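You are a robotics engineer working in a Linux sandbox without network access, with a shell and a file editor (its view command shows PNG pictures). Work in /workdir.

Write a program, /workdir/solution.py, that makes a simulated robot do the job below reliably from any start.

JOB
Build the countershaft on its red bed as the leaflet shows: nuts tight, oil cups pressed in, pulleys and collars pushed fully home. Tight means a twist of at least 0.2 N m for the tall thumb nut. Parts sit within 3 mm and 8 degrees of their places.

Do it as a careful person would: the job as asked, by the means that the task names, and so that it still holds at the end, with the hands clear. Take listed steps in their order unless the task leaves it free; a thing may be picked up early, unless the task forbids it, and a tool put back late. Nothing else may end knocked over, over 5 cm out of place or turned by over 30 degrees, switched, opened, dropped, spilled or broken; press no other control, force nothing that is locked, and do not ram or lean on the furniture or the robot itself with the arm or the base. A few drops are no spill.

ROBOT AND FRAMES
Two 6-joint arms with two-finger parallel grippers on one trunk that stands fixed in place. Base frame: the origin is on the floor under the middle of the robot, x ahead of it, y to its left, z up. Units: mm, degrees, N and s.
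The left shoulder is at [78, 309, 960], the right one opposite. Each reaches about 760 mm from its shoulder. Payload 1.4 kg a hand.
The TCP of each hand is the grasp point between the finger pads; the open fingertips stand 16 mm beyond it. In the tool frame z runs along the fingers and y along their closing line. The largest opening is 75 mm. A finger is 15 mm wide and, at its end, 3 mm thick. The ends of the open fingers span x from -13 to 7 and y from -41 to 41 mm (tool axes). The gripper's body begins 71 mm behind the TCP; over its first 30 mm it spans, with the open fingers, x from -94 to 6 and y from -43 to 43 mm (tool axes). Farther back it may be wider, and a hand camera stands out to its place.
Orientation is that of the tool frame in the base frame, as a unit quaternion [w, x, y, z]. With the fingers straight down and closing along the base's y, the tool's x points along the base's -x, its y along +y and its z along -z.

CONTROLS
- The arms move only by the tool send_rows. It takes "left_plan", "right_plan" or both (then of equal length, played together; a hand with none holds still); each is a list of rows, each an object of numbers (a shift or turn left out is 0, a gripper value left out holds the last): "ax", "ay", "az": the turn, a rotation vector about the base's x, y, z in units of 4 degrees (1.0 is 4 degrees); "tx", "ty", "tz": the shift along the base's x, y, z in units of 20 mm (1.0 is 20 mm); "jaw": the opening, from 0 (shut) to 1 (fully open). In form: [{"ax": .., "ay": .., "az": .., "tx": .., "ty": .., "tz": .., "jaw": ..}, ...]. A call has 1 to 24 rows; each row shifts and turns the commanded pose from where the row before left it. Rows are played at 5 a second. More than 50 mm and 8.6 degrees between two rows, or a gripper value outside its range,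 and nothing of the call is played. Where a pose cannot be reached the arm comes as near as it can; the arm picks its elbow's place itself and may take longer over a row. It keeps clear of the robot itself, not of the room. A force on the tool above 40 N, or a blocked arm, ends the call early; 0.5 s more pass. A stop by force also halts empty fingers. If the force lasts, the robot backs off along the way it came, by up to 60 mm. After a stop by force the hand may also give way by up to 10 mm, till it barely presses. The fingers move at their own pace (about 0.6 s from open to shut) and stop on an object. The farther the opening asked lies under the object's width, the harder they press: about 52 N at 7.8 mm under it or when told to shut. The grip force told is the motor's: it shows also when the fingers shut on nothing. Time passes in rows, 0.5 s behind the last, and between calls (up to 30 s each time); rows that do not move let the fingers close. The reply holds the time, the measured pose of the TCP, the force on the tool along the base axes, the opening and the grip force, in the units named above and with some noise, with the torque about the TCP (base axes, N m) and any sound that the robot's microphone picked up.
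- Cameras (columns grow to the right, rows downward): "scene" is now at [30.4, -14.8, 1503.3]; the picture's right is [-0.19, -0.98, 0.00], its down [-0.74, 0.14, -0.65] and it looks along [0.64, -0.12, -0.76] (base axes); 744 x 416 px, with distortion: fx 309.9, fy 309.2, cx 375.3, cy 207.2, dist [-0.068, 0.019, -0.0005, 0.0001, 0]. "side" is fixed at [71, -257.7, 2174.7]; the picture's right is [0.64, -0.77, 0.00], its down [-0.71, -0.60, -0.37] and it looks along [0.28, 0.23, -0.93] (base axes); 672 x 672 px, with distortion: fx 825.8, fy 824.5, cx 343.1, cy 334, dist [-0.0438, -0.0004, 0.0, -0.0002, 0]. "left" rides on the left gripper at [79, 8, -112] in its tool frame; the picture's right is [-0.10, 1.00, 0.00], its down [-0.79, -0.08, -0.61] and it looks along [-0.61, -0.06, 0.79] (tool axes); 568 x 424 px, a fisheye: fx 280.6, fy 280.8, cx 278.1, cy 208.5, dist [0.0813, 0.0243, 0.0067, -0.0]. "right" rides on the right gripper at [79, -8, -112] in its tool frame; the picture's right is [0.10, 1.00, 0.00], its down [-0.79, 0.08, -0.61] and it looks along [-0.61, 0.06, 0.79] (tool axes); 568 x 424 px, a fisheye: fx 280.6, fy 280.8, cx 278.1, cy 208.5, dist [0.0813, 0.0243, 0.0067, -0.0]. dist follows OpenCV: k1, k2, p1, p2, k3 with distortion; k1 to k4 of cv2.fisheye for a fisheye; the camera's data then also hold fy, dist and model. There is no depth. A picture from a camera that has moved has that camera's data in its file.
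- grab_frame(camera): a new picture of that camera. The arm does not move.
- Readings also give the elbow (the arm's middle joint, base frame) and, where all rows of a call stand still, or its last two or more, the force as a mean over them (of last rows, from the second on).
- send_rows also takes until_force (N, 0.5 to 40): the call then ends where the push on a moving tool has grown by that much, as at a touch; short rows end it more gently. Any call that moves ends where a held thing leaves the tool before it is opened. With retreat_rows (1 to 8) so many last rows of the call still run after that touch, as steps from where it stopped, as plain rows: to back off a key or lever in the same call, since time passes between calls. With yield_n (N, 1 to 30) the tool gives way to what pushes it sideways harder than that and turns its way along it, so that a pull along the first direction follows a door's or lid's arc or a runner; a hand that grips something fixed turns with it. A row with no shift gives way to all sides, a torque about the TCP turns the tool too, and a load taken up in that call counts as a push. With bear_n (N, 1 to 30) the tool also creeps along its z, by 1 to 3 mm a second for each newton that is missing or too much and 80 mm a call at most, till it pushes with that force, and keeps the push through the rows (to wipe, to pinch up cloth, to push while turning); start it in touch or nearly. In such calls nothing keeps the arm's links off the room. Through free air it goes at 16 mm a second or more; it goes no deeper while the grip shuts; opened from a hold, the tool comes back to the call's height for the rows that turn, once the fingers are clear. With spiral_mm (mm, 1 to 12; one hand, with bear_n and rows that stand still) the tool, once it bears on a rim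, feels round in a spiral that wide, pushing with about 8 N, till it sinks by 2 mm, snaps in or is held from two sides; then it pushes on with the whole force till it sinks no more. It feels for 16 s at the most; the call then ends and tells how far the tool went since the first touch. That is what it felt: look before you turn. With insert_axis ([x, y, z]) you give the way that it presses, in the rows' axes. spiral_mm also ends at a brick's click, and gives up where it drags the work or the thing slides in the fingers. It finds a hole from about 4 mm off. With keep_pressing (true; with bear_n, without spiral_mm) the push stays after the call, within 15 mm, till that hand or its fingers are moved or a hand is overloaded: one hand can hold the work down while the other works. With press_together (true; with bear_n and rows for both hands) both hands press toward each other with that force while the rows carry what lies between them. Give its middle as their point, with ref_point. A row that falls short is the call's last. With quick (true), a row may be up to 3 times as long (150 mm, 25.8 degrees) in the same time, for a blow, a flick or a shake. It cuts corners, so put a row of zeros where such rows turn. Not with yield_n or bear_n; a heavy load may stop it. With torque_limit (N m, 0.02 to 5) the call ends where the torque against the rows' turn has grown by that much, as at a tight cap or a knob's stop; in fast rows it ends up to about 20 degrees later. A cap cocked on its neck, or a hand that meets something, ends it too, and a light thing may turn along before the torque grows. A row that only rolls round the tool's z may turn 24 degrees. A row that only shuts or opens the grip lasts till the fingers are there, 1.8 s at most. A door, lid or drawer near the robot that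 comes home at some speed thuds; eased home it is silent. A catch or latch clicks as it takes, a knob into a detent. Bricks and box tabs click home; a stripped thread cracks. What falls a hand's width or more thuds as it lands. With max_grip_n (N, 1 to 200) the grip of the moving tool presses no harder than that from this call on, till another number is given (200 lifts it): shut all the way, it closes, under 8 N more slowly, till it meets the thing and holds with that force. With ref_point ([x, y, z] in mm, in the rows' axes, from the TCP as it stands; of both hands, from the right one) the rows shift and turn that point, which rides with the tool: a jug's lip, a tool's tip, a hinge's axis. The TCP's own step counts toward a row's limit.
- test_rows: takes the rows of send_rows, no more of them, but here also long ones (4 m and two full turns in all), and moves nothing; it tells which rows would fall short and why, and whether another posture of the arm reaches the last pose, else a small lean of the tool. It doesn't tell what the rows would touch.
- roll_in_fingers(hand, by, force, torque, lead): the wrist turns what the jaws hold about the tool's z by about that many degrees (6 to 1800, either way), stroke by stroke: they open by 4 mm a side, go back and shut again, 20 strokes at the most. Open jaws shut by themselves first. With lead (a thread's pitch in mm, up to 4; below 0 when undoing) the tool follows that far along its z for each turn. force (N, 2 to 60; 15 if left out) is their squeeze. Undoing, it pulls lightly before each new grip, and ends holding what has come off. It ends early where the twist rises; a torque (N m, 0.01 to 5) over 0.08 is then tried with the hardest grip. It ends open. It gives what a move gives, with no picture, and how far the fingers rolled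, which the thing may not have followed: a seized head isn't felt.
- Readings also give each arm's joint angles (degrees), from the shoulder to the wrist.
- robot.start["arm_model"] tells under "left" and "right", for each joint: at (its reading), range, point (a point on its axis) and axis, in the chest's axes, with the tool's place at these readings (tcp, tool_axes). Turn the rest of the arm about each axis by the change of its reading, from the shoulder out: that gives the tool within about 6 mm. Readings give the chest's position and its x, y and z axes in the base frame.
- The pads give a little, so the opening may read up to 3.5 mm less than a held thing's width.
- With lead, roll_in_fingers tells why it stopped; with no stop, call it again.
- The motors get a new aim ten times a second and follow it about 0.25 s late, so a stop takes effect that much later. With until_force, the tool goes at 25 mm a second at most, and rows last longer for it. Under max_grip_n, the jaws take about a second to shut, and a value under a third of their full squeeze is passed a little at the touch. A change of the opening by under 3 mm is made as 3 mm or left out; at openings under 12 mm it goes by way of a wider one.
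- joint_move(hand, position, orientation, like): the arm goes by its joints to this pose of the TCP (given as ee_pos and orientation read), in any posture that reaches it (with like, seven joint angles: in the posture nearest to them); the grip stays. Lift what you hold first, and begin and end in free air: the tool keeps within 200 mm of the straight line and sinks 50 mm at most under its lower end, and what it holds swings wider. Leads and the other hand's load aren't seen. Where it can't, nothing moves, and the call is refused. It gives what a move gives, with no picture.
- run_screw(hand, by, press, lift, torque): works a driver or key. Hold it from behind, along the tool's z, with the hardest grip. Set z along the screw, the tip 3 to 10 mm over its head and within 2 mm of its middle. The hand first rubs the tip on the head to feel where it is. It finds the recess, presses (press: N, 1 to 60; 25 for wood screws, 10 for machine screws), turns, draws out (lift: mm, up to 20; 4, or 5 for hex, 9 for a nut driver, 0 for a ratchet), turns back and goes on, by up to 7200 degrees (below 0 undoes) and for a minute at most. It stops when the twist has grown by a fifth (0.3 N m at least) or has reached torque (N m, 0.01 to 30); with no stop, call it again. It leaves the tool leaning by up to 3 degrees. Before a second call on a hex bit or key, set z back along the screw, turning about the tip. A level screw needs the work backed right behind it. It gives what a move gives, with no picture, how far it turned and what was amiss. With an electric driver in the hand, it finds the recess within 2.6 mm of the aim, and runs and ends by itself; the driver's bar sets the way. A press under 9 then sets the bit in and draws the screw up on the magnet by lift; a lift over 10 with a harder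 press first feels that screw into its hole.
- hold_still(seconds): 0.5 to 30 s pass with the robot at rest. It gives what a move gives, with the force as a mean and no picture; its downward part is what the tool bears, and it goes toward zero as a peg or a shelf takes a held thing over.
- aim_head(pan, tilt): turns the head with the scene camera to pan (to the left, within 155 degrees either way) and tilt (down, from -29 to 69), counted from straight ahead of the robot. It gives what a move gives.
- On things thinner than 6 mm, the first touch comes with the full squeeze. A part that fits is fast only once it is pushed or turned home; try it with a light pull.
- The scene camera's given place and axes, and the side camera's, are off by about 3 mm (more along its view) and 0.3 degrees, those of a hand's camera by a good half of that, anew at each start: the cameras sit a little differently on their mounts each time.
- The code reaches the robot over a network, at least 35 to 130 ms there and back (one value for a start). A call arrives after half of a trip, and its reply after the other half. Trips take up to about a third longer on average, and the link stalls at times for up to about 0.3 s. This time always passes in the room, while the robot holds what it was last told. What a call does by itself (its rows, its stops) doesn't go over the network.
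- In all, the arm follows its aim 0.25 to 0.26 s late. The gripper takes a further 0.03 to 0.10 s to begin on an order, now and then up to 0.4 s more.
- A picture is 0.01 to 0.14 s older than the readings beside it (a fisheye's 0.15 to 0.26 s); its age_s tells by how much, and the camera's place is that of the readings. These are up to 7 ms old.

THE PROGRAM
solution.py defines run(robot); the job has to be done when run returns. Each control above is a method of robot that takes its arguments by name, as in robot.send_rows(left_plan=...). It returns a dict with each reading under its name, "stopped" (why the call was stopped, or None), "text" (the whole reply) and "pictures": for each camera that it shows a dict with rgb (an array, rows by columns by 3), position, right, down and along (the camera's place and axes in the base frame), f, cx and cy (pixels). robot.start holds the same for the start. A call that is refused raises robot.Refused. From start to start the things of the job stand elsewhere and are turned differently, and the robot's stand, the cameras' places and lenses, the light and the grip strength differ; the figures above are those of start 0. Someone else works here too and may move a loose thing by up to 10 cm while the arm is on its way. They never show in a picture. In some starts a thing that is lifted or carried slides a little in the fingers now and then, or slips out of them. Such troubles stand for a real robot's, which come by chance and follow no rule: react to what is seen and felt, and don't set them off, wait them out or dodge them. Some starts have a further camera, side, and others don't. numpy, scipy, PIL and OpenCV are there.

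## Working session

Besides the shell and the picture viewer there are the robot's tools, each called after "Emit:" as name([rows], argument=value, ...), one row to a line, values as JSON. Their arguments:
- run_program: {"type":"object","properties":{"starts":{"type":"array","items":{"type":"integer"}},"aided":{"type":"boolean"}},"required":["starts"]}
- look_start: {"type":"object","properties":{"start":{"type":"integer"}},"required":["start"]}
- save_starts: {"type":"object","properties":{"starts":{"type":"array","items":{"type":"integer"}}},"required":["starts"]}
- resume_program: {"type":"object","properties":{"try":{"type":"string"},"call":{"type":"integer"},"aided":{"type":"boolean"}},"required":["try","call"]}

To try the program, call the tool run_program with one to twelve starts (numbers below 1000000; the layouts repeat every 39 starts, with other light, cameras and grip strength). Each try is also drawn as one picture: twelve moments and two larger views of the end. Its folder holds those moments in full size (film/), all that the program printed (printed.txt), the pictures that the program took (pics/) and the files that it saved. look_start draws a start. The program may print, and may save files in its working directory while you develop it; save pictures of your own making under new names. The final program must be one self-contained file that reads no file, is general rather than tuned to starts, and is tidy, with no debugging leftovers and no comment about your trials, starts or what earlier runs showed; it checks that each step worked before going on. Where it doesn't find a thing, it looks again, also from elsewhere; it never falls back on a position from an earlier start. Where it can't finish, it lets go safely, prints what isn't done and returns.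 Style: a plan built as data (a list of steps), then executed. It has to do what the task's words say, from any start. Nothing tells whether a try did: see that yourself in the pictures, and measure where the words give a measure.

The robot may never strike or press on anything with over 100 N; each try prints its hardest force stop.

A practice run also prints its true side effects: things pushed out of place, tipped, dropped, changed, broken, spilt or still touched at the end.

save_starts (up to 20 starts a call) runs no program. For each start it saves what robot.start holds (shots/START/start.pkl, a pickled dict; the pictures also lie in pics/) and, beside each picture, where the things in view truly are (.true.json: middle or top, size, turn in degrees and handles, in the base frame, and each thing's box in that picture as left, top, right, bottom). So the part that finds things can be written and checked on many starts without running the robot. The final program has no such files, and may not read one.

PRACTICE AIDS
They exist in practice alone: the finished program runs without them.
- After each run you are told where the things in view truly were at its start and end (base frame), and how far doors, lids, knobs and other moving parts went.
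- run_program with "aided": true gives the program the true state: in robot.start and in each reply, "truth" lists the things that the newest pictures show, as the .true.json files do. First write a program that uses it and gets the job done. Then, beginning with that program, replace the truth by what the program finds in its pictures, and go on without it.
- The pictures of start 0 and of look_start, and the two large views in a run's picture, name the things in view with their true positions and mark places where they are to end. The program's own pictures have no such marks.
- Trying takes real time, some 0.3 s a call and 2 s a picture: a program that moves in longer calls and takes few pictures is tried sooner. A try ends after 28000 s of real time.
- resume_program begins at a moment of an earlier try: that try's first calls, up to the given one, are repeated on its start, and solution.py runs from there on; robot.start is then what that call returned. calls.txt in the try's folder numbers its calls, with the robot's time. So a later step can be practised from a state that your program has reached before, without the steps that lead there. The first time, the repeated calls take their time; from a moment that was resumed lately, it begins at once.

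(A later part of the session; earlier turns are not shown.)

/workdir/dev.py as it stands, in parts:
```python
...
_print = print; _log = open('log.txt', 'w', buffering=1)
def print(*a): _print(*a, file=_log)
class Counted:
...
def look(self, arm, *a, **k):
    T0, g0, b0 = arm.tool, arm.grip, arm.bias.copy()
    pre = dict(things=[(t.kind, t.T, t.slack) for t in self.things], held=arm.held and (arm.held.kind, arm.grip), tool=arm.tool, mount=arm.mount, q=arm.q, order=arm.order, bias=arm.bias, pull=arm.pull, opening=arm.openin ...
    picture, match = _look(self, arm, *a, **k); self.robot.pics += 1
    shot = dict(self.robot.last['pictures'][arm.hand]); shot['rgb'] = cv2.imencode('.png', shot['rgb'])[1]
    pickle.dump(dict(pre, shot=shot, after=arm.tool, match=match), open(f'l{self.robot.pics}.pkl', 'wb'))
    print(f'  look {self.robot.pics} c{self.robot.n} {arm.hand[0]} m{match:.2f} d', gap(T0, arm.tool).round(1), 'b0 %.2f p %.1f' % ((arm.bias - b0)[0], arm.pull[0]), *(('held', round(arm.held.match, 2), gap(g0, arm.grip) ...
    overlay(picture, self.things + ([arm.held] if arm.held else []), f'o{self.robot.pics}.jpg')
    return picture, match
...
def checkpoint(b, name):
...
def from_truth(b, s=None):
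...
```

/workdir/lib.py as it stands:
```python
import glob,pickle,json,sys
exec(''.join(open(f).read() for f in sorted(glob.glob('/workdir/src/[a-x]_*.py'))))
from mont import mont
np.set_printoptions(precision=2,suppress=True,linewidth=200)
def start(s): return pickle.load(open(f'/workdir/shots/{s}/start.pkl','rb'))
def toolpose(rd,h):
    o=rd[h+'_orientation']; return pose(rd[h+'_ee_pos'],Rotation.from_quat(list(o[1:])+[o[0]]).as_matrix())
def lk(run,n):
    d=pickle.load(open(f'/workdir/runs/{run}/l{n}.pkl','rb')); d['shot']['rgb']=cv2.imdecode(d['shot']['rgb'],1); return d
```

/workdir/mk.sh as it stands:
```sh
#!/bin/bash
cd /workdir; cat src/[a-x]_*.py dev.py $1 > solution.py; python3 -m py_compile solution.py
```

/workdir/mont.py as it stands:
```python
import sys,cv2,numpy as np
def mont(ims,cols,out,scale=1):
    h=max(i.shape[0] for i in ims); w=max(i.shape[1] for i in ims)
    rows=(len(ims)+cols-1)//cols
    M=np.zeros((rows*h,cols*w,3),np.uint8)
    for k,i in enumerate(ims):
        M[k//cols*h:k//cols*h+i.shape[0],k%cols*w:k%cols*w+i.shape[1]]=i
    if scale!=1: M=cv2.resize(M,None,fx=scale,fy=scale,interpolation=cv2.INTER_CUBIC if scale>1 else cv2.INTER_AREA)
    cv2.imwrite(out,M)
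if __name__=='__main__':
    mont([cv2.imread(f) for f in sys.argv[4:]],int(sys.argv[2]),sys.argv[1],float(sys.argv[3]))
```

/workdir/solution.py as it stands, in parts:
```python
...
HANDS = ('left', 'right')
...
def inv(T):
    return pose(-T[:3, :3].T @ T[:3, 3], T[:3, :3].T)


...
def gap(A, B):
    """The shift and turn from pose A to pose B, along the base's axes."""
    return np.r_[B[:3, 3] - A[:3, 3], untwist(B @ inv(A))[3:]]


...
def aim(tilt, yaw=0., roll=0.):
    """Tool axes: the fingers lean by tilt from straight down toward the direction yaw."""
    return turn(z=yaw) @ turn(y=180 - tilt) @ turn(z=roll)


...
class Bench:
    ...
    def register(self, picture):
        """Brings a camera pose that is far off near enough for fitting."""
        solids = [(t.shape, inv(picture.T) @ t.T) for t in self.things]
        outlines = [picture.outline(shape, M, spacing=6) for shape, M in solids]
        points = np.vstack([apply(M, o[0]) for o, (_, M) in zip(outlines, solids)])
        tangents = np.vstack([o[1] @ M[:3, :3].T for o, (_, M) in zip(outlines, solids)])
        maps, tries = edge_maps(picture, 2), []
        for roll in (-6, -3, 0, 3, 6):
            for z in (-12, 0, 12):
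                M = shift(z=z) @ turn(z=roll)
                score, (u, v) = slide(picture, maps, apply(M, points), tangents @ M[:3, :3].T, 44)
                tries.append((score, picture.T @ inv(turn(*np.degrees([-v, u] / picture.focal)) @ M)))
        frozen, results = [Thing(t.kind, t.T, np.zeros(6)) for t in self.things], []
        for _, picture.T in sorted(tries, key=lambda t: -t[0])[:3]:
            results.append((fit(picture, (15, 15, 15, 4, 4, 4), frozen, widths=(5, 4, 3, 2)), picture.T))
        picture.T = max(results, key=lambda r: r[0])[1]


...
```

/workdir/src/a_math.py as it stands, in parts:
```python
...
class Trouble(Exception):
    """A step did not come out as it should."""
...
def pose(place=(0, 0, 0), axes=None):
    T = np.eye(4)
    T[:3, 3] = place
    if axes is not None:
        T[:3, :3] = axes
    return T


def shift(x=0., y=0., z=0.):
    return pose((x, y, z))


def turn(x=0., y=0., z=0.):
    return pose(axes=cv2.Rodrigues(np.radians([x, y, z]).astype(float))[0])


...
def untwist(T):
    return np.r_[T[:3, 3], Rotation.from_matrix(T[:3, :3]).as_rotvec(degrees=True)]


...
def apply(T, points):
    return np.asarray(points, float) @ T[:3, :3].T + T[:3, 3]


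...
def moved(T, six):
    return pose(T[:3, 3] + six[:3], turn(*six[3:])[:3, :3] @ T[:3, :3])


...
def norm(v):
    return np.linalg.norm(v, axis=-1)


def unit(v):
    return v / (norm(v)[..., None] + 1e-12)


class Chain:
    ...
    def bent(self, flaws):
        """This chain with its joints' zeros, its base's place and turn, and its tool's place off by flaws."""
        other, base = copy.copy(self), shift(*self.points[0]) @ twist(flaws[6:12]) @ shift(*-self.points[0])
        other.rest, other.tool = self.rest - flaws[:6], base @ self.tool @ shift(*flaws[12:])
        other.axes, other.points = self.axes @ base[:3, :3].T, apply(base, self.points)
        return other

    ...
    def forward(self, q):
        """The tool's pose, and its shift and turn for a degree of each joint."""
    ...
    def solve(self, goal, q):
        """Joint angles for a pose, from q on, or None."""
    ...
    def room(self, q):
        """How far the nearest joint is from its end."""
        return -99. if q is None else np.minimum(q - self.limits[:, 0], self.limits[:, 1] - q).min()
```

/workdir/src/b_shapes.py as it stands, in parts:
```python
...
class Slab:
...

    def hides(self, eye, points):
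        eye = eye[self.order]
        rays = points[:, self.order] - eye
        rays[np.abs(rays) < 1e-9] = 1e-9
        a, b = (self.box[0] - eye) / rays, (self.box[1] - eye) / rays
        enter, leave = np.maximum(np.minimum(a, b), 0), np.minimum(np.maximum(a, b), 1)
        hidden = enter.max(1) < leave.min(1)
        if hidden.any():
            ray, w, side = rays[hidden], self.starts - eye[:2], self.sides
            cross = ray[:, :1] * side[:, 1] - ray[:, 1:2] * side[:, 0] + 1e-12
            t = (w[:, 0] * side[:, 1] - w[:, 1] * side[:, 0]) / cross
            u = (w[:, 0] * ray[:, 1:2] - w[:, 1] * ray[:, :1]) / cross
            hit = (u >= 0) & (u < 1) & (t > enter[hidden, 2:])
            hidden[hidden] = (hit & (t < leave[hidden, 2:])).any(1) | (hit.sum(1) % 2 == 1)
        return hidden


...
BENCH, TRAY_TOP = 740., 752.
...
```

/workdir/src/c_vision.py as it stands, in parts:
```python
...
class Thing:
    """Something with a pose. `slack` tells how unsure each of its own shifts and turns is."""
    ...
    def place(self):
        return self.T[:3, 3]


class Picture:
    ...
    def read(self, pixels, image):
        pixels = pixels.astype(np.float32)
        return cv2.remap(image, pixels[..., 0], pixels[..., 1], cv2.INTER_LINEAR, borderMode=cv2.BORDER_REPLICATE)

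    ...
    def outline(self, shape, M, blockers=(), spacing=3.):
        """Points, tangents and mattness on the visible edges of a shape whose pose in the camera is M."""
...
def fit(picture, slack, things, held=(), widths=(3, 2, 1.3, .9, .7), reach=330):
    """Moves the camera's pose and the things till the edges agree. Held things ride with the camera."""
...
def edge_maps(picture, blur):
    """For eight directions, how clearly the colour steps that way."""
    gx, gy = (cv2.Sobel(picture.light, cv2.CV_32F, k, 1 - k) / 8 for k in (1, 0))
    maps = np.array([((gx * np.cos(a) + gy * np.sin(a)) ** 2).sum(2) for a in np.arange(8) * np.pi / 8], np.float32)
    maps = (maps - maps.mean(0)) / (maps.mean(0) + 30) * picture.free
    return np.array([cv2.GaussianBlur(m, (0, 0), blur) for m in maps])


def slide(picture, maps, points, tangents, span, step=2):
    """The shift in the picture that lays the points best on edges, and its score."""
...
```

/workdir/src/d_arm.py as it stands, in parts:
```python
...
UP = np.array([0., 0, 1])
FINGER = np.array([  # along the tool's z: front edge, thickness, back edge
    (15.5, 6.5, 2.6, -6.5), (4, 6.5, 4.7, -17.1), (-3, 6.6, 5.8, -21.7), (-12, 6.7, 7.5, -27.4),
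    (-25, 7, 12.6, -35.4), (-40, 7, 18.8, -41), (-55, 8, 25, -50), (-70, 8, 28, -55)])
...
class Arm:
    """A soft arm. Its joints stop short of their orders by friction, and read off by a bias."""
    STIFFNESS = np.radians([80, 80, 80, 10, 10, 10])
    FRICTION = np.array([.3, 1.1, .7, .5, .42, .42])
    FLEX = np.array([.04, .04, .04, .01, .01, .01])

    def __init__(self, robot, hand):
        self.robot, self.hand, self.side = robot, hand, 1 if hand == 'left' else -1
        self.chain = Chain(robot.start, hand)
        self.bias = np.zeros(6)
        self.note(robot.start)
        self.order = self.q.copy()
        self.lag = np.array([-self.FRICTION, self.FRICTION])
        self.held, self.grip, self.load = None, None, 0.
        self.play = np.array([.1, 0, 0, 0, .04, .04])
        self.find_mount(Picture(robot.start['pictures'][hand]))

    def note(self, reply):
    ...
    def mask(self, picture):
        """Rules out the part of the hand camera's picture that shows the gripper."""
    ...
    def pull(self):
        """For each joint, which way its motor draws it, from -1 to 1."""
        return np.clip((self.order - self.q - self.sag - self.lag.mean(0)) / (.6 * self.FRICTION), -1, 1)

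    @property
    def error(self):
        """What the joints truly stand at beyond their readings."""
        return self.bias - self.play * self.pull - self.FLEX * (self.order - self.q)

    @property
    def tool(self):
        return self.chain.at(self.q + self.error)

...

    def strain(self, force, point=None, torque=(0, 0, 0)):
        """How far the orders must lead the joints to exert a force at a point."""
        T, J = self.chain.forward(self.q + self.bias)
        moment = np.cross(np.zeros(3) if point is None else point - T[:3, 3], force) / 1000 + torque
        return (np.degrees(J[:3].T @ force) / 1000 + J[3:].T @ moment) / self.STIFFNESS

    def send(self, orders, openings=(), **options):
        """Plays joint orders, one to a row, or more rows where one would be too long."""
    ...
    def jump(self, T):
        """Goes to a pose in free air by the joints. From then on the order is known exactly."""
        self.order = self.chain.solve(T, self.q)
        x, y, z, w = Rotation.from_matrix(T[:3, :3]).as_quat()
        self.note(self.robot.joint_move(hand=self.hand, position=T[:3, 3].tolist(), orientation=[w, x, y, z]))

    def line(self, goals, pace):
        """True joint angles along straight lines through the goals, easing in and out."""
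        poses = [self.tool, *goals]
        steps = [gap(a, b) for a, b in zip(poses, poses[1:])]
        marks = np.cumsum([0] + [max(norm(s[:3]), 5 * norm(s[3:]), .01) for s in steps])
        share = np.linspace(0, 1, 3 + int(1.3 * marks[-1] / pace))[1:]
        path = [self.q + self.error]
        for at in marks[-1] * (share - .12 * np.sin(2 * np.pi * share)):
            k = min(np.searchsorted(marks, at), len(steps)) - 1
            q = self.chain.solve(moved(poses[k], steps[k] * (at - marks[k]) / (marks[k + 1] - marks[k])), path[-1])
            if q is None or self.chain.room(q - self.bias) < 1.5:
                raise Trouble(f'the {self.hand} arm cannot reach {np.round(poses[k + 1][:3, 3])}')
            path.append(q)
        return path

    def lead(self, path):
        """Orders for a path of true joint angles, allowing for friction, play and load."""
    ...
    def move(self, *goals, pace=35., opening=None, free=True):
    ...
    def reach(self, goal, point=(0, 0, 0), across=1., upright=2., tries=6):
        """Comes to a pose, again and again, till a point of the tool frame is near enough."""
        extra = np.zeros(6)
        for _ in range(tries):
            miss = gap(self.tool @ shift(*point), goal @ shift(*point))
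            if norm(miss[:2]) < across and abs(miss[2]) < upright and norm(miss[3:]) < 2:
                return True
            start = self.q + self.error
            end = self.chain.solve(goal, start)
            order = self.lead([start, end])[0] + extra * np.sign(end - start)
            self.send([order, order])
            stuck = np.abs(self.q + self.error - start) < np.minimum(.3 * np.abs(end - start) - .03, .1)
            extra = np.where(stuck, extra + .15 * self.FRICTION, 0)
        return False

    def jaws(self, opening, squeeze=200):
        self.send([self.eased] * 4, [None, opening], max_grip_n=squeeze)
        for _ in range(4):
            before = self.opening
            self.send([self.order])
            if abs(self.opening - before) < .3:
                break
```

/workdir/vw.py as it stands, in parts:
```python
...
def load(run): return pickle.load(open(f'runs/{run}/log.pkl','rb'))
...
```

```bash
cd /workdir && python3 - <<'E'
a=open('src/d_arm.py').read()
a=a.replace('''    """A soft arm. Its joints stop short of their orders by friction, and read off by a bias."""''','''    """A soft arm. Its joints stop short of their orders by friction. `chain` is the arm as it is read and
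    ordered, `body` the arm as it truly is, learnt from its camera."""''')
a=a.replace('''    FLEX = np.array([.04, .04, .04, .01, .01, .01])
''','''    FLEX = np.array([.04, .04, .04, .01, .01, .01])
    PLAY = np.array([.14, 0, 0, 0, .07, .06])
    FLAWS = np.array([0, 1, 0, 0, 0, 0, 0, 0, 0, 0, -.9, 0, .2, .2, -2.7])
    DOUBT = np.array([.6, .6, .3, 3, 3, 3, 8, 5, 3, .2, .5, .05, .5, .5, 1])
    DRIFT = np.array([.01, .01, .01, .04, .04, .04, .4, .4, .4, 0, 0, 0, 0, 0, 0])
''')
a=a.replace("        self.bias = np.zeros(6)\n","        self.flaws, self.doubt, self.last_seen = self.FLAWS, np.diag(self.DOUBT ** 2), np.eye(4)\n        self.body = self.chain.bent(self.flaws)\n")
a=a.replace("        self.play = np.array([.1, 0, 0, 0, .04, .04])\n","")
a=a.replace('''    def error(self):
        """What the joints truly stand at beyond their readings."""
        return self.bias - self.play * self.pull - self.FLEX * (self.order - self.q)
''','''    def joints(self):
        """The joints' angles, allowing for their play and give."""
        return self.q - self.PLAY * self.pull - self.FLEX * (self.order - self.q)
''')
a=a.replace("return self.chain.at(self.q + self.error)","return self.body.at(self.joints)")
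a=a.replace('''    def strain(self''','''    def learn(self, tool):
        """Corrects the body by a pose of the tool that was seen."""
        way = min(1, .05 + norm(gap(self.last_seen, tool) * np.repeat([1, 3], 3)) / 100)
        doubt, before = self.doubt + way * np.diag(self.DRIFT ** 2), self.flaws
        for _ in range(3):
            rates = self.body.rates(self.joints)
            gain = doubt @ rates.T @ np.linalg.inv(rates @ doubt @ rates.T + np.diag(np.repeat([.03, .01], 3) ** 2))
            self.flaws = before + gain @ (gap(self.tool, tool) + rates @ (self.flaws - before))
            self.body = self.chain.bent(self.flaws)
        self.doubt, self.last_seen = doubt - gain @ rates @ doubt, tool

    def strain(self''')
a=a.replace("T, J = self.chain.forward(self.q + self.bias)","T, J = self.body.forward(self.q)")
a=a.replace("self.q + self.error","self.joints").replace("self.play","self.PLAY").replace("q - self.bias","q")
a=a.replace("q = self.chain.solve(moved(","q = self.body.solve(moved(").replace("end = self.chain.solve(goal, start)","end = self.body.solve(goal, start)")
open('src/d_arm.py','w').write(a)
E
grep -n "bias\|error" src/d_arm.py
cat > src/e_world.py <<'E'


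# ---------------------------------------------------------------- the bench as it is known

STILL = (.15, .15, 0, 0, 0, .1)


class Relief:
    """How high things stand over the bench, for keeping the hand clear of them."""
    CORNER, SIZE, MARGINS = np.array([300, -520]), (1100, 600), (1, 3, 6)

    def __init__(self, things):
        heights = np.full(self.SIZE, BENCH, np.float32)
        solids = [apply(t.T, slab.corners) for t in things for slab in t.shape.slabs]
        for corners in sorted(solids, key=lambda c: c[:, 2].max()):
            hull = cv2.convexHull(np.round(corners[:, :2] - self.CORNER).astype(np.int32))
            cv2.fillConvexPoly(heights, hull, float(corners[:, 2].max()))
        self.maps = [cv2.dilate(heights, cv2.getStructuringElement(cv2.MORPH_ELLIPSE, (2 * m + 1,) * 2)) for m in self.MARGINS]

    def over(self, points, margin=2):
        u, v = np.clip(np.round(points[:, :2] - self.CORNER), 0, np.array(self.SIZE[::-1]) - 1).astype(int).T
        return points[:, 2] - self.maps[margin][v, u]

    def clearance(self, points):
        return np.max([np.minimum(self.over(points, k), m) for k, m in enumerate(self.MARGINS)], 0).min()


class Bench:
    def __init__(self, robot):
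        self.robot = robot
        self.arms = {hand: Arm(robot, hand) for hand in HANDS}
        self.things = []

    def relief(self, *without):
        return Relief([t for t in self.things if t not in without])

    def look(self, arm, wide=False):
        """Takes a picture with the hand's camera, and corrects the arm's body and the things by it."""
        picture = Picture(self.robot.grab_frame(camera=arm.hand)['pictures'][arm.hand])
        arm.mask(picture)
        held = [arm.held] if arm.held else []
        before, results = [t.T for t in self.things], []
        for search in (False, True)[wide:]:
            picture.T = arm.tool @ arm.mount
            for thing, T in zip(self.things, before):
                thing.T = T
            if search:
                self.register(picture)
            for thing in held:
                thing.T = picture.T @ inv(arm.mount) @ arm.grip
            match = fit(picture, (2, 2, 2, .6, .6, .6), self.things, held)
            results.append((match, picture.T, [(t.T, t.match, t.seen) for t in self.things + held]))
            if match > .68:
                break
        match, picture.T, states = max(results, key=lambda r: r[0])
        for thing, state in zip(self.things + held, states):
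            thing.T, thing.match, thing.seen = state
        arm.learn(picture.T @ inv(arm.mount))
        if held:
            arm.grip = arm.mount @ inv(picture.T) @ arm.held.T
        return picture, match

    def register(self, picture):
        """Brings a camera pose that is far off near enough for fitting."""
        solids = [(t.shape, inv(picture.T) @ t.T) for t in self.things]
        outlines = [picture.outline(shape, M, spacing=6) for shape, M in solids]
        points = np.vstack([apply(M, o[0]) for o, (_, M) in zip(outlines, solids)])
        tangents = np.vstack([o[1] @ M[:3, :3].T for o, (_, M) in zip(outlines, solids)])
        maps, tries = edge_maps(picture, 2), []
        for roll in (-6, -3, 0, 3, 6):
            for z in (-12, 0, 12):
                M = shift(z=z) @ turn(z=roll)
                score, (u, v) = slide(picture, maps, apply(M, points), tangents @ M[:3, :3].T, 44)
                tries.append((score, picture.T @ inv(turn(*np.degrees([-v, u] / picture.focal)) @ M)))
        frozen, results = [Thing(t.kind, t.T, np.zeros(6)) for t in self.things], []
        for _, picture.T in sorted(tries, key=lambda t: -t[0])[:3]:
            results.append((fit(picture, (15, 15, 15, 4, 4, 4), frozen, widths=(5, 4, 3, 2)), picture.T))
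        picture.T = max(results, key=lambda r: r[0])[1]
E
cat > src/f_hands.py <<'E'


# ---------------------------------------------------------------- how the parts are held

EASY = np.array([15., 50, 70, 20, 90, 0])
TIP = 16.


def hand_points(opening):
    """Points on the fingers, the gripper's body and the camera, in the tool frame."""
    at = np.r_[np.linspace(0, 2, 7), np.linspace(2.3, 7, 10)]
    z, front, thickness, back = (np.interp(at, range(len(FINGER)), column) for column in FINGER.T)
    fingers = [np.c_[front + share * (back - front), side * (opening / 2 + t * thickness), z]
               for side in (-1, 1) for share, t in ((0, 0), (0, 1), (.5, 0), (.5, .7), (1, 0), (1, .4))]
    body = np.array(np.meshgrid(np.linspace(-94, 6, 7), np.linspace(-43, 43, 7), (-71, -100))).reshape(3, -1).T
    camera = np.array(np.meshgrid((55, 75, 95), (-28, -10, 10, 28), (-102, -135))).reshape(3, -1).T
    return np.vstack([*fingers, body, camera])


def pinch(tip, axes, short=0.):
    """The tool's pose with its fingertips so far short of a point."""
    return shift(*tip) @ axes @ shift(z=-TIP - short)


def about(axis, count):
    return [turn(**{axis: a}) for a in np.arange(count) * 360 / count]


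TILTS = range(20, 63, 3)


class Kind:
    """How a part is handled: its width in the fingers, its weight, the ways to hold it with a cost for each,
    and the turns after which it is the same as before."""

    def __init__(self, width, weight, holds, twins, spare=14):
        self.width, self.weight, self.holds, self.twins, self.spare = width, weight, holds, twins, spare


KINDS = {
    'lower shell': Kind(34.8, .3, [(t / 10, pinch((1, 0, -13), aim(t))) for t in TILTS], about('z', 2)),
    'upper shell': Kind(34.8, .3, [(t / 10, pinch((0, 0, 0), aim(t), 13.2)) for t in TILTS], about('z', 2)),
    'cap': Kind(28, 1.2, [(t / 10, pinch((0, 0, 0), aim(t), 19.5)) for t in TILTS], about('z', 2)),
    'shaft': Kind(24, 5, [((t + s / 2) / 10, pinch((0, 0, 0), turn(y=-t) @ aim(s, yaw), -8))
                          for t in range(0, 46, 5) for s in range(0, 46, 15) for yaw in (-90, 90)],
                  [a @ b for a in about('y', 36) for b in about('z', 2)]),
    'nut': Kind(24.6, .4, [((t + abs(yaw) / 4) / 10, turn(z=yaw) @ pinch((3, 0, 19), aim(t)))
                           for t in TILTS for yaw in range(-60, 61, 15)], about('z', 24)),
    'oil cup': Kind(16.5, .2, [((t + abs(yaw) / 2) / 10, turn(z=yaw) @ pinch((3, 0, 16), aim(t)))
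                               for t in TILTS for yaw in range(-30, 31, 10)], about('z', 24)),
}


def ease(arm, *goals):
    """How well the arm reaches poses: 0 if with room to spare, below that if barely, None if not."""
    joints = [arm.body.solve(T, EASY) for T in goals]
    if all(q is not None and arm.chain.room(q) > 4 and q[2] > 24 for q in joints):
        return min(min(0, arm.chain.room(q) - 14, (q[2] - 50) / 2) for q in joints) / 3


def choose_hold(bench, arms, thing, seat, entry):
    """The arm and hold that suit both the part where it lies and its seat. Renames the part's axes to match."""
    kind, relief, best = KINDS[thing.kind], bench.relief(thing), (-np.inf,)
    wide, narrow = hand_points(kind.width + kind.spare), hand_points(kind.width + 4)
    for cost, hold in sorted(kind.holds, key=lambda h: h[0]):
        worth = min(relief.clearance(apply(seat @ hold, narrow)), 2) * 2 - cost
        for arm in arms if worth + 8 > best[0] else ():
            there = ease(arm, seat @ hold, shift(*entry) @ seat @ hold)
            for twin in kind.twins if there is not None else ():
                T = thing.T @ twin @ hold
                score = worth + there + min(relief.clearance(apply(T, wide)), 4) * 2
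                if score > best[0] and T[2, 2] < -.4:
                    here = ease(arm, T, shift(z=70) @ T)
                    if here is not None and score + here > best[0]:
                        best = score + here, arm, hold, twin
    if len(best) == 1:
        raise Trouble(f'no hand can take the {thing.kind} to its place')
    thing.T = thing.T @ best[3]
    T = thing.T @ best[2]; print('==', thing.kind, best[1].hand, 'score', round(best[0], 1), 'z', T[:3, 2], 'y', T[:3, 1], 'clear', relief.clearance(apply(T, wide)).round(1), relief.clearance(apply(seat @ best[2], narrow)).round(1))
    return best[1:3]


# ---------------------------------------------------------------- taking and placing

def travel(bench, arm, goal, opening=None):
    """Goes up, across over everything, and down to a pose."""
    start, relief = arm.tool, bench.relief()
    points = hand_points(max(arm.opening, opening or 0))
    if arm.held:
        points = np.vstack([points, apply(arm.grip, arm.held.shape.corners[::3])])
    step = gap(start, goal)
    lift = [max(0, 14 - relief.over(apply(moved(start, step * s), points)).min()) for s in np.linspace(0, 1, 30)]
    rise = shift(z=max(lift))
    arm.move(rise @ start, rise @ goal, goal, opening=opening)


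def take(bench, arm, thing, hold):
    """Grips a thing with the tool at the pose `hold` in the thing's frame, and lifts it a little."""
    kind = KINDS[thing.kind]
    travel(bench, arm, shift(z=30) @ thing.T @ hold, kind.width + kind.spare)
    thing.slack = np.array([1, 1, .1, 0, 0, 1.5 * (len(kind.twins) != 24)])
    bench.look(arm)
    arm.move(shift(z=2) @ thing.T @ hold, pace=12)
    bench.look(arm)
    ok = arm.reach(thing.T @ hold, across=1.5, upright=1, tries=10)
    print('  take', thing.kind, ok, gap(arm.tool, thing.T @ hold).round(1), 'c', bench.robot.n)
    arm.jaws(0)
    if abs(arm.opening - kind.width) > 2.5:
        raise Trouble(f'the fingers missed the {thing.kind}')
    thing.slack = np.array([.7, 1, .15, 1, 1, 1.5]) * free_turns(thing)
    bench.look(arm)
    bench.things.remove(thing)
    arm.held, arm.grip, arm.load = thing, inv(arm.tool) @ thing.T, kind.weight
    print('  opening', arm.opening, arm.reply[arm.hand + '_finger_force'], 'hold off', gap(hold, inv(arm.grip)).round(1))
    arm.move(shift(z=30) @ arm.tool, pace=12, free=False)
    print('  lag', arm.order - arm.q - arm.sag, 'pull', arm.pull, arm.strain(UP), arm.reply[arm.hand + '_force'])
    thing.slack = np.array([1, .4, 1, 1, 3, 1]) * free_turns(thing)
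    bench.look(arm)
    thing.slack = np.array([.2, .2, .2, .2, .3, .2]) * free_turns(thing)


def free_turns(thing):
    count = len(KINDS[thing.kind].twins)
    return np.array([1, 1, 1, 1, count < 30, count != 24])


def offset(arm, seat, way):
    """How far the held thing is from its seat along the way in, and its shift across that."""
    miss = (arm.tool @ arm.grip)[:3, 3] - seat[:3, 3]
    return -miss @ way, miss - (miss @ way) * way


def peck(bench, arm, seat, way, rim, force=5., tries=8, good=lambda: True):
    """Brings the held thing in past its rim, correcting each stroke by where the last one ended."""
    fix = np.zeros(3)
    for attempt in range(tries):
        def goal(out, aside=0.):
            sideways = unit(np.cross(UP, arm.tool[:3, 3] - arm.chain.points[0]))
            return shift(*(fix - out * way + aside * sideways)) @ seat() @ inv(arm.grip)
        if attempt:
            arm.move(shift(*(-way * (rim + 12 - offset(arm, seat(), way)[0]))) @ arm.tool, pace=12, free=False)
            arm.move(goal(rim + 16, 6), pace=20)
        else:
            travel(bench, arm, goal(rim + 16, 6))
            bench.look(arm)
        orders = arm.lead(arm.line([goal(rim + 7), goal(rim - 3)], 4))
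        push = arm.strain(force * way, (arm.tool @ arm.grip)[:3, 3])
        arm.send(orders + orders[-1:])
        print('  landed %.1f' % offset(arm, seat(), way)[0], offset(arm, seat(), way)[1])
        arm.send([orders[-1] + s * push for s in (.25, .5, .75, 1, 1, 1)])
        bench.look(arm)
        out, across = offset(arm, seat(), way)
        print('  peck', attempt, round(out, 1), across, 'part', untwist(inv(seat()) @ arm.tool @ arm.grip))
        if out < rim - 2.5 and good():
            return
        fix -= across
    raise Trouble(f'the {arm.held.kind} does not go in')


def let_go(bench, arm, seat, spare=10, back=(0, 0, 35)):
    thing = arm.held
    arm.load = 0.
    arm.jaws(arm.opening + spare)
    arm.held, thing.T, thing.slack = None, seat, np.array([.5, 1, 1, 1, 3, 1]) * free_turns(thing)
    bench.things.append(thing)
    arm.move(shift(*back) @ arm.tool, pace=12, free=False)
    bench.look(arm)
    print('  placed', thing.kind, round(thing.match, 2), untwist(inv(seat) @ thing.T))
    thing.slack = np.array([.1, .1, .1, .1, .1, .1]) * free_turns(thing)
E
python3 - <<'E'
d=open('/workdir/dev.py').read()
d=d.replace("T0, g0, b0 = arm.tool, arm.grip, arm.bias.copy()","T0, g0 = arm.tool, arm.grip").replace("bias=arm.bias, ","").replace("'b0 %.2f p %.1f' % ((arm.bias - b0)[0], arm.pull[0]), ","'p %.1f' % arm.pull[0], ").replace("KNOWN","STILL")
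open('/workdir/dev.py','w').write(d)
E
cat > x3.py <<'E'
def find(b,kind,side): return [t for t in b.things if t.kind==kind and (t.place[1]-30)*side>120][0]
def carry(b,arms,p,seat,rim,**k):
    a,hold=choose_hold(b,arms,p,seat(),(0,0,rim+20))
    take(b,a,p,hold)
    peck(b,a,seat,-UP,rim,**k); return a
def park(b,a): travel(b,a,shift(450,30+260*a.side,900)@aim(25))
def setup(robot):
    b=Bench(Counted(robot)); from_truth(b)
    for a in b.arms.values():
        a.jump(shift(420,30+300*a.side,960)@aim(10)); a.move(shift(560,30+230*a.side,900)@aim(30)); b.look(a,True); b.look(a)
        a.move(shift(480,30+130*a.side,900)@aim(25,-20*a.side)); b.look(a,True); park(b,a)
    for t in b.things: t.slack=np.array(STILL)*(np.array(t.slack)>0)
    b.bed.slack=np.array([.3,.3,0,0,0,.2])
    return b
def run(robot):
    t0=time.time(); b=setup(robot)
    at=lambda y,z,x=0:lambda:b.bed.T@shift(x,y,z)
    for a in b.arms.values():
        seat=at(55*a.side,66); carry(b,[a],find(b,'lower shell',a.side),seat,10.2); let_go(b,a,seat()); park(b,a)
    checkpoint(b,'lower')
    seat=at(0,66); a=carry(b,list(b.arms.values()),b.shaft,seat,6.5); let_go(b,a,seat()); park(b,a)
    checkpoint(b,'shaft')
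    for a in b.arms.values():
        seat=at(55*a.side,66); carry(b,[a],find(b,'upper shell',a.side),seat,6.3,force=2,good=lambda:abs((inv(seat())@a.tool@a.grip)[1,3])<.5); let_go(b,a,seat()); park(b,a)
    checkpoint(b,'upper')
    for a in b.arms.values():
        seat=at(55*a.side,66); carry(b,[a],find(b,'cap',a.side),seat,26); let_go(b,a,seat()); park(b,a)
    checkpoint(b,'cap'); _print(time.time()-t0)
E
cat > t.py <<'E'
from lib import *
import time
class R: pass
exec(open('dev.py').read().split('def from_truth')[1].join(['def from_truth','']))
for s in (0,1,2,5):
    r=R(); r.start=start(s); r.start['truth']=json.load(open(f'shots/{s}/pics/000_scene.true.json')); b=Bench(r); from_truth(b); t0=time.time()
    for k,side,pos in (('lower shell',1,(0,55,66)),('lower shell',-1,(0,-55,66)),('shaft',0,(0,0,66)),('upper shell',-1,(0,-55,66)),('cap',1,(0,55,66)),('cap',-1,(0,-55,66)),('nut',1,(30,55,78)),('nut',-1,(30,-55,78)),('oil cup',-1,(0,-55,82))):
        p=[t for t in b.things if t.kind==k and (t.place[1]-30)*side>=120*abs(side)][0]; seat=b.bed.T@shift(*pos)
        try: choose_hold(b,[a for a in b.arms.values() if a.side*side>=0],p,seat,(0,0,30))
        except Trouble as e: print(e)
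        p.T=seat
    print(time.time()-t0)
E
python3 t.py; ./mk.sh x3.py
```

```text
== lower shell left score 8.8 z [ 0.53  0.   -0.85] y [0. 1. 0.] clear 6.0 3.0
== lower shell right score 8.8 z [ 0.53  0.   -0.85] y [0. 1. 0.] clear 6.0 3.0
== shaft left score 8.5 z [ 0.32 -0.48 -0.81] y [0.94 0.05 0.34] clear 6.0 6.0
== upper shell right score 1.8 z [ 0.62  0.   -0.79] y [0. 1. 0.] clear 6.0 -1.2
== cap left score 8.8 z [ 0.53  0.   -0.85] y [0. 1. 0.] clear 6.0 3.0
== cap right score -10.2 z [ 0.8  0.  -0.6] y [0. 1. 0.] clear 3.0 -5.5
== nut left score 6.8 z [ 0.59 -0.16 -0.79] y [0.26 0.97 0.  ] clear 6.0 1.5
== nut right score 6.7 z [ 0.59  0.16 -0.79] y [-0.26  0.97  0.  ] clear 6.0 1.5
== oil cup right score 8.5 z [ 0.57  0.   -0.82] y [0. 1. 0.] clear 6.0 2.8
3.512127637863159
== lower shell left score 7.6 z [ 0.69  0.   -0.72] y [0. 1. 0.] clear 5.2 3.0
== lower shell right score 7.3 z [ 0.73  0.   -0.68] y [0. 1. 0.] clear 5.0 3.0
== shaft left score 8.2 z [ 0.1  -0.72 -0.68] y [ 0.96 -0.12  0.26] clear 6.0 6.0
== upper shell right score -1.2 z [ 0.69  0.   -0.72] y [0. 1. 0.] clear 5.8 -2.2
== cap left score 7.7 z [ 0.66  0.   -0.75] y [0. 1. 0.] clear 6.0 3.0
== cap right score -4.4 z [ 0.73  0.   -0.68] y [0. 1. 0.] clear 6.0 -3.9
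== nut left score 5.4 z [ 0.57 -0.33 -0.75] y [0.5  0.87 0.  ] clear 6.0 1.2
== nut right score 2.1 z [ 0.83  0.   -0.56] y [0. 1. 0.] clear 6.0 -0.0
== oil cup right score 5.9 z [ 0.77  0.   -0.64] y [0. 1. 0.] clear 6.0 1.4
5.799090147018433
== lower shell left score 8.2 z [ 0.62  0.   -0.79] y [0. 1. 0.] clear 5.8 3.0
== lower shell right score 7.9 z [ 0.66  0.   -0.75] y [0. 1. 0.] clear 5.5 3.0
== shaft left score 8.1 z [ 0.31 -0.66 -0.68] y [0.95 0.18 0.26] clear 6.0 6.0
== upper shell right score 1.0 z [ 0.62  0.   -0.79] y [0. 1. 0.] clear 6.0 -1.2
== cap left score 8.5 z [ 0.57  0.   -0.82] y [0. 1. 0.] clear 6.0 3.0
== cap right score -4.4 z [ 0.73  0.   -0.68] y [0. 1. 0.] clear 6.0 -3.9
== nut left score 5.4 z [ 0.63 -0.17 -0.75] y [0.26 0.97 0.  ] clear 6.0 1.2
== nut right score 3.9 z [ 0.77  0.   -0.64] y [0. 1. 0.] clear 6.0 0.4
== oil cup right score 7.5 z [ 0.69  0.   -0.72] y [0. 1. 0.] clear 6.0 1.9
4.614299774169922
== lower shell left score 7.7 z [ 0.66  0.   -0.75] y [0. 1. 0.] clear 5.5 3.0
== lower shell right score -12.1 z [ 0.83  0.   -0.56] y [0. 1. 0.] clear 4.3 -5.7
== shaft left score 8.8 z [ 0.5  -0.02 -0.87] y [ 0.87 -0.03  0.5 ] clear 5.2 6.0
== upper shell right score -11.9 z [ 0.83  0.   -0.56] y [0. 1. 0.] clear 2.8 -4.4
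== cap left score 7.9 z [ 0.66  0.   -0.75] y [0. 1. 0.] clear 6.0 3.0
== cap right score -24.0 z [ 0.83  0.   -0.56] y [0. 1. 0.] clear -1.4 -6.3
== nut left score 3.3 z [ 0.77  0.   -0.64] y [0. 1. 0.] clear 6.0 0.4
== nut right score 4.2 z [ 0.49  0.49 -0.72] y [-0.71  0.71  0.  ] clear 6.0 0.9
== oil cup right score 6.0 z [ 0.35  0.6  -0.72] y [-0.87  0.5   0.  ] clear 6.0 1.9
5.38089919090271
```

```bash
cd /workdir && python3 - <<'E'
a=open('src/e_world.py').read()
old=a[a.index("        solids = [apply(t.T, slab.corners)"):a.index("        self.maps =")]
a=a.replace(old,"""        faces = [face for t in things for slab in t.shape.slabs for face in slab.faces(t.T)]
        for corners in sorted(faces, key=lambda c: c[:, 2].max()):
            cv2.fillConvexPoly(heights, np.round(corners[:, :2] - self.CORNER).astype(np.int32), corners[:, 2].max())
""")
open('src/e_world.py','w').write(a)
a=open('src/b_shapes.py').read()
a=a.replace("""    def hides(self, eye, points):
        eye = eye[self.order]""","""    def faces(self, T):
        \"\"\"The corners of those outer faces that are not upright at the pose T.\"\"\"
        lower, upper = apply(T, self.corners[:2 * len(self.loops[0])]).reshape(2, -1, 3)
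        lean = abs(T[2, self.order.index(2)])
        sides = np.stack([lower, upper, np.roll(upper, -1, 0), np.roll(lower, -1, 0)], 1)
        return [lower, upper] * int(lean > .2) + list(sides) * int(lean < .98)

    def hides(self, eye, points):
        eye = eye[self.order]""")
open('src/b_shapes.py','w').write(a)
E
python3 t.py | grep -v "nut\|cup\|lower\|shaft"; ./mk.sh x3.py
```

```text
== upper shell right score 6.2 z [ 0.62  0.   -0.79] y [0. 1. 0.] clear 6.0 1.0
== cap left score 8.8 z [ 0.53  0.   -0.85] y [0. 1. 0.] clear 6.0 5.5
== cap right score 2.3 z [ 0.8  0.  -0.6] y [0. 1. 0.] clear 3.0 0.8
3.1585845947265625
== upper shell right score 3.6 z [ 0.77  0.   -0.64] y [0. 1. 0.] clear 4.3 0.3
== cap left score 7.7 z [ 0.66  0.   -0.75] y [0. 1. 0.] clear 6.0 4.4
== cap right score 5.5 z [ 0.69  0.   -0.72] y [0. 1. 0.] clear 6.0 1.0
5.1044604778289795
== upper shell right score 5.4 z [ 0.62  0.   -0.79] y [0. 1. 0.] clear 6.0 1.0
== cap left score 8.5 z [ 0.57  0.   -0.82] y [0. 1. 0.] clear 6.0 5.0
== cap right score 5.9 z [ 0.66  0.   -0.75] y [0. 1. 0.] clear 6.0 1.0
4.810281753540039
== upper shell right score -2.0 z [ 0.83  0.   -0.56] y [0. 1. 0.] clear 2.8 0.6
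== cap left score 7.9 z [ 0.66  0.   -0.75] y [0. 1. 0.] clear 6.0 4.4
== cap right score -9.3 z [ 0.83  0.   -0.56] y [0. 1. 0.] clear -1.4 1.0
5.781986951828003
```

Emit:
run_program(starts=[0,1,2], aided=true)

```text
start 0: the program ran to its end; ended at 243 s after 189 calls; force stops 0; side effects: none; picture: runs/015_start0/film.png
truly, at the start (base frame, mm): countershaft bed middle [587.0, 4.0, 786.0], turned -92.0 degrees; bearing shell middle [465.0, 212.0, 765.0], turned -90.0 degrees; bearing shell middle [530.0, 212.0, 761.0], turned -90.0 degrees; bearing cap middle [615.0, 212.0, 765.0], turned -90.0 degrees; bearing shell middle [465.0, -152.0, 765.0], turned -90.0 degrees; bearing shell middle [530.0, -152.0, 761.0], turned -90.0 degrees; bearing cap middle [615.0, -152.0, 765.0], turned -90.0 degrees; stepped countershaft middle [479.0, 27.0, 774.0], turned -87.0 degrees; brass spacer ring middle [465.0, 348.0, 765.0], turned -90.0 degrees; vee pulley middle [551.0, 348.0, 781.0], turned -90.0 degrees; black stop collar middle [636.0, 348.0, 767.0], turned -90.0 degrees; flanged belt pulley middle [499.0, -288.0, 779.0], turned -90.0 degrees; black stop collar middle [600.0, -288.0, 767.0], turned -90.0 degrees; tall thumb nut middle [465.0, 280.0, 766.0], turned -90.0 degrees; tall thumb nut middle [530.0, 280.0, 766.0], turned -90.0 degrees; oil cup middle [615.0, 280.0, 769.0], turned -90.0 degrees
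truly, at the end (base frame, mm): countershaft bed middle [587.0, 4.0, 786.0], turned -92.0 degrees; bearing shell middle [589.0, 60.0, 797.0], turned -91.0 degrees; bearing shell middle [588.0, 60.0, 814.0], turned -91.0 degrees; bearing cap middle [588.0, 59.0, 819.0], turned -91.0 degrees; bearing shell middle [586.0, -50.0, 797.0], turned -91.0 degrees; bearing shell middle [586.0, -51.0, 814.0], turned -92.0 degrees; bearing cap middle [586.0, -51.0, 819.0], turned -92.0 degrees; stepped countershaft middle [587.0, 5.0, 805.0], turned -91.0 degrees; brass spacer ring middle [465.0, 348.0, 765.0], turned -90.0 degrees; vee pulley middle [551.0, 348.0, 781.0], turned -90.0 degrees; black stop collar middle [636.0, 348.0, 767.0], turned -90.0 degrees; flanged belt pulley middle [499.0, -288.0, 779.0], turned -90.0 degrees; black stop collar middle [600.0, -288.0, 767.0], turned -90.0 degrees; tall thumb nut middle [465.0, 280.0, 766.0], turned -90.0 degrees; tall thumb nut middle [530.0, 280.0, 766.0], turned -90.0 degrees; oil cup middle [615.0, 280.0, 769.0], turned -90.0 degrees
378.2546925544739

start 1: the program crashed; ended at 203 s after 146 calls; force stops 0; side effects: cs high1 is still touched; picture: runs/015_start1/film.png
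truly, at the start (base frame, mm): countershaft bed middle [637.0, 26.0, 786.0], turned -69.0 degrees; bearing shell middle [465.0, 212.0, 765.0], turned -90.0 degrees; bearing shell middle [530.0, 212.0, 761.0], turned -90.0 degrees; bearing cap middle [615.0, 212.0, 765.0], turned -90.0 degrees; bearing shell middle [465.0, -152.0, 765.0], turned -90.0 degrees; bearing shell middle [530.0, -152.0, 761.0], turned -90.0 degrees; bearing cap middle [615.0, -152.0, 765.0], turned -90.0 degrees; stepped countershaft middle [488.0, 32.0, 774.0], turned -97.0 degrees; brass spacer ring middle [465.0, 348.0, 765.0], turned -90.0 degrees; vee pulley middle [551.0, 348.0, 781.0], turned -90.0 degrees; black stop collar middle [636.0, 348.0, 767.0], turned -90.0 degrees; flanged belt pulley middle [499.0, -288.0, 779.0], turned -90.0 degrees; black stop collar middle [600.0, -288.0, 767.0], turned -90.0 degrees; tall thumb nut middle [465.0, 280.0, 766.0], turned -90.0 degrees; tall thumb nut middle [530.0, 280.0, 766.0], turned -90.0 degrees; oil cup middle [615.0, 280.0, 769.0], turned -90.0 degrees
truly, at the end (base frame, mm): countershaft bed middle [637.0, 26.0, 786.0], turned -69.0 degrees; bearing shell middle [618.0, 78.0, 797.0], turned -69.0 degrees; bearing shell middle [616.0, 77.0, 814.0], turned -69.0 degrees; bearing cap middle [615.0, 212.0, 765.0], turned -90.0 degrees; bearing shell middle [660.0, -24.0, 798.0], turned -69.0 degrees; bearing shell middle [657.0, -23.0, 821.0], turned -68.0 degrees; bearing cap middle [615.0, -152.0, 765.0], turned -90.0 degrees; stepped countershaft middle [637.0, 26.0, 805.0], turned 111.0 degrees; brass spacer ring middle [465.0, 348.0, 765.0], turned -90.0 degrees; vee pulley middle [551.0, 348.0, 781.0], turned -90.0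 degrees; black stop collar middle [636.0, 348.0, 767.0], turned -90.0 degrees; flanged belt pulley middle [499.0, -288.0, 779.0], turned -90.0 degrees; black stop collar middle [600.0, -288.0, 767.0], turned -90.0 degrees; tall thumb nut middle [465.0, 280.0, 766.0], turned -90.0 degrees; tall thumb nut middle [530.0, 280.0, 766.0], turned -90.0 degrees; oil cup middle [615.0, 280.0, 769.0], turned -90.0 degrees
Traceback (most recent call last):
  File "solution.py", line 1010, in run
    seat=at(55*a.side,66); carry(b,[a],find(b,'upper shell',a.side),seat,6.3,force=2,good=lambda:abs((inv(seat())@a.tool@a.grip)[1,3])<.5); let_go(b,a,seat()); park(b,a)
                           ~~~~~^^^^^^^^^^^^^^^^^^^^^^^^^^^^^^^^^^^^^^^^^^^^^^^^^^^^^^^^^^^^^^^^^^^^^^^^^^^^^^^^^^^^^^^^^^^^^^^^^^^^^^^^^^
  File "solution.py", line 991, in carry
    peck(b,a,seat,-UP,rim,**k); return a
    ~~~~^^^^^^^^^^^^^^^^^^^^^^
  File "solution.py", line 899, in peck
    raise Trouble(f'the {arm.held.kind} does not go in')
<run_path>.Trouble: the upper shell does not go in

start 2: the program ran to its end; ended at 268 s after 202 calls; force stops 0; side effects: none; picture: runs/015_start2/film.png
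truly, at the start (base frame, mm): countershaft bed middle [620.0, 20.0, 786.0], turned -84.0 degrees; bearing shell middle [465.0, 212.0, 765.0], turned -90.0 degrees; bearing shell middle [530.0, 212.0, 761.0], turned -90.0 degrees; bearing cap middle [615.0, 212.0, 765.0], turned -90.0 degrees; bearing shell middle [465.0, -152.0, 765.0], turned -90.0 degrees; bearing shell middle [530.0, -152.0, 761.0], turned -90.0 degrees; bearing cap middle [615.0, -152.0, 765.0], turned -90.0 degrees; stepped countershaft middle [492.0, 29.0, 774.0], turned -79.0 degrees; brass spacer ring middle [465.0, 348.0, 765.0], turned -90.0 degrees; vee pulley middle [551.0, 348.0, 781.0], turned -90.0 degrees; black stop collar middle [636.0, 348.0, 767.0], turned -90.0 degrees; flanged belt pulley middle [499.0, -288.0, 779.0], turned -90.0 degrees; black stop collar middle [600.0, -288.0, 767.0], turned -90.0 degrees; tall thumb nut middle [465.0, 280.0, 766.0], turned -90.0 degrees; tall thumb nut middle [530.0, 280.0, 766.0], turned -90.0 degrees; oil cup middle [615.0, 280.0, 769.0], turned -90.0 degrees
truly, at the end (base frame, mm): countershaft bed middle [620.0, 20.0, 786.0], turned -84.0 degrees; bearing shell middle [615.0, 75.0, 797.0], turned -84.0 degrees; bearing shell middle [613.0, 75.0, 814.0], turned -84.0 degrees; bearing cap middle [614.0, 75.0, 819.0], turned -84.0 degrees; bearing shell middle [626.0, -35.0, 797.0], turned -84.0 degrees; bearing shell middle [624.0, -35.0, 814.0], turned -84.0 degrees; bearing cap middle [625.0, -35.0, 819.0], turned -84.0 degrees; stepped countershaft middle [620.0, 19.0, 805.0], turned -84.0 degrees; brass spacer ring middle [465.0, 348.0, 765.0], turned -90.0 degrees; vee pulley middle [551.0, 348.0, 781.0], turned -90.0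 degrees; black stop collar middle [636.0, 348.0, 767.0], turned -90.0 degrees; flanged belt pulley middle [499.0, -288.0, 779.0], turned -90.0 degrees; black stop collar middle [600.0, -288.0, 767.0], turned -90.0 degrees; tall thumb nut middle [465.0, 280.0, 766.0], turned -90.0 degrees; tall thumb nut middle [530.0, 280.0, 766.0], turned -90.0 degrees; oil cup middle [615.0, 280.0, 769.0], turned -90.0 degrees
400.09159231185913
```

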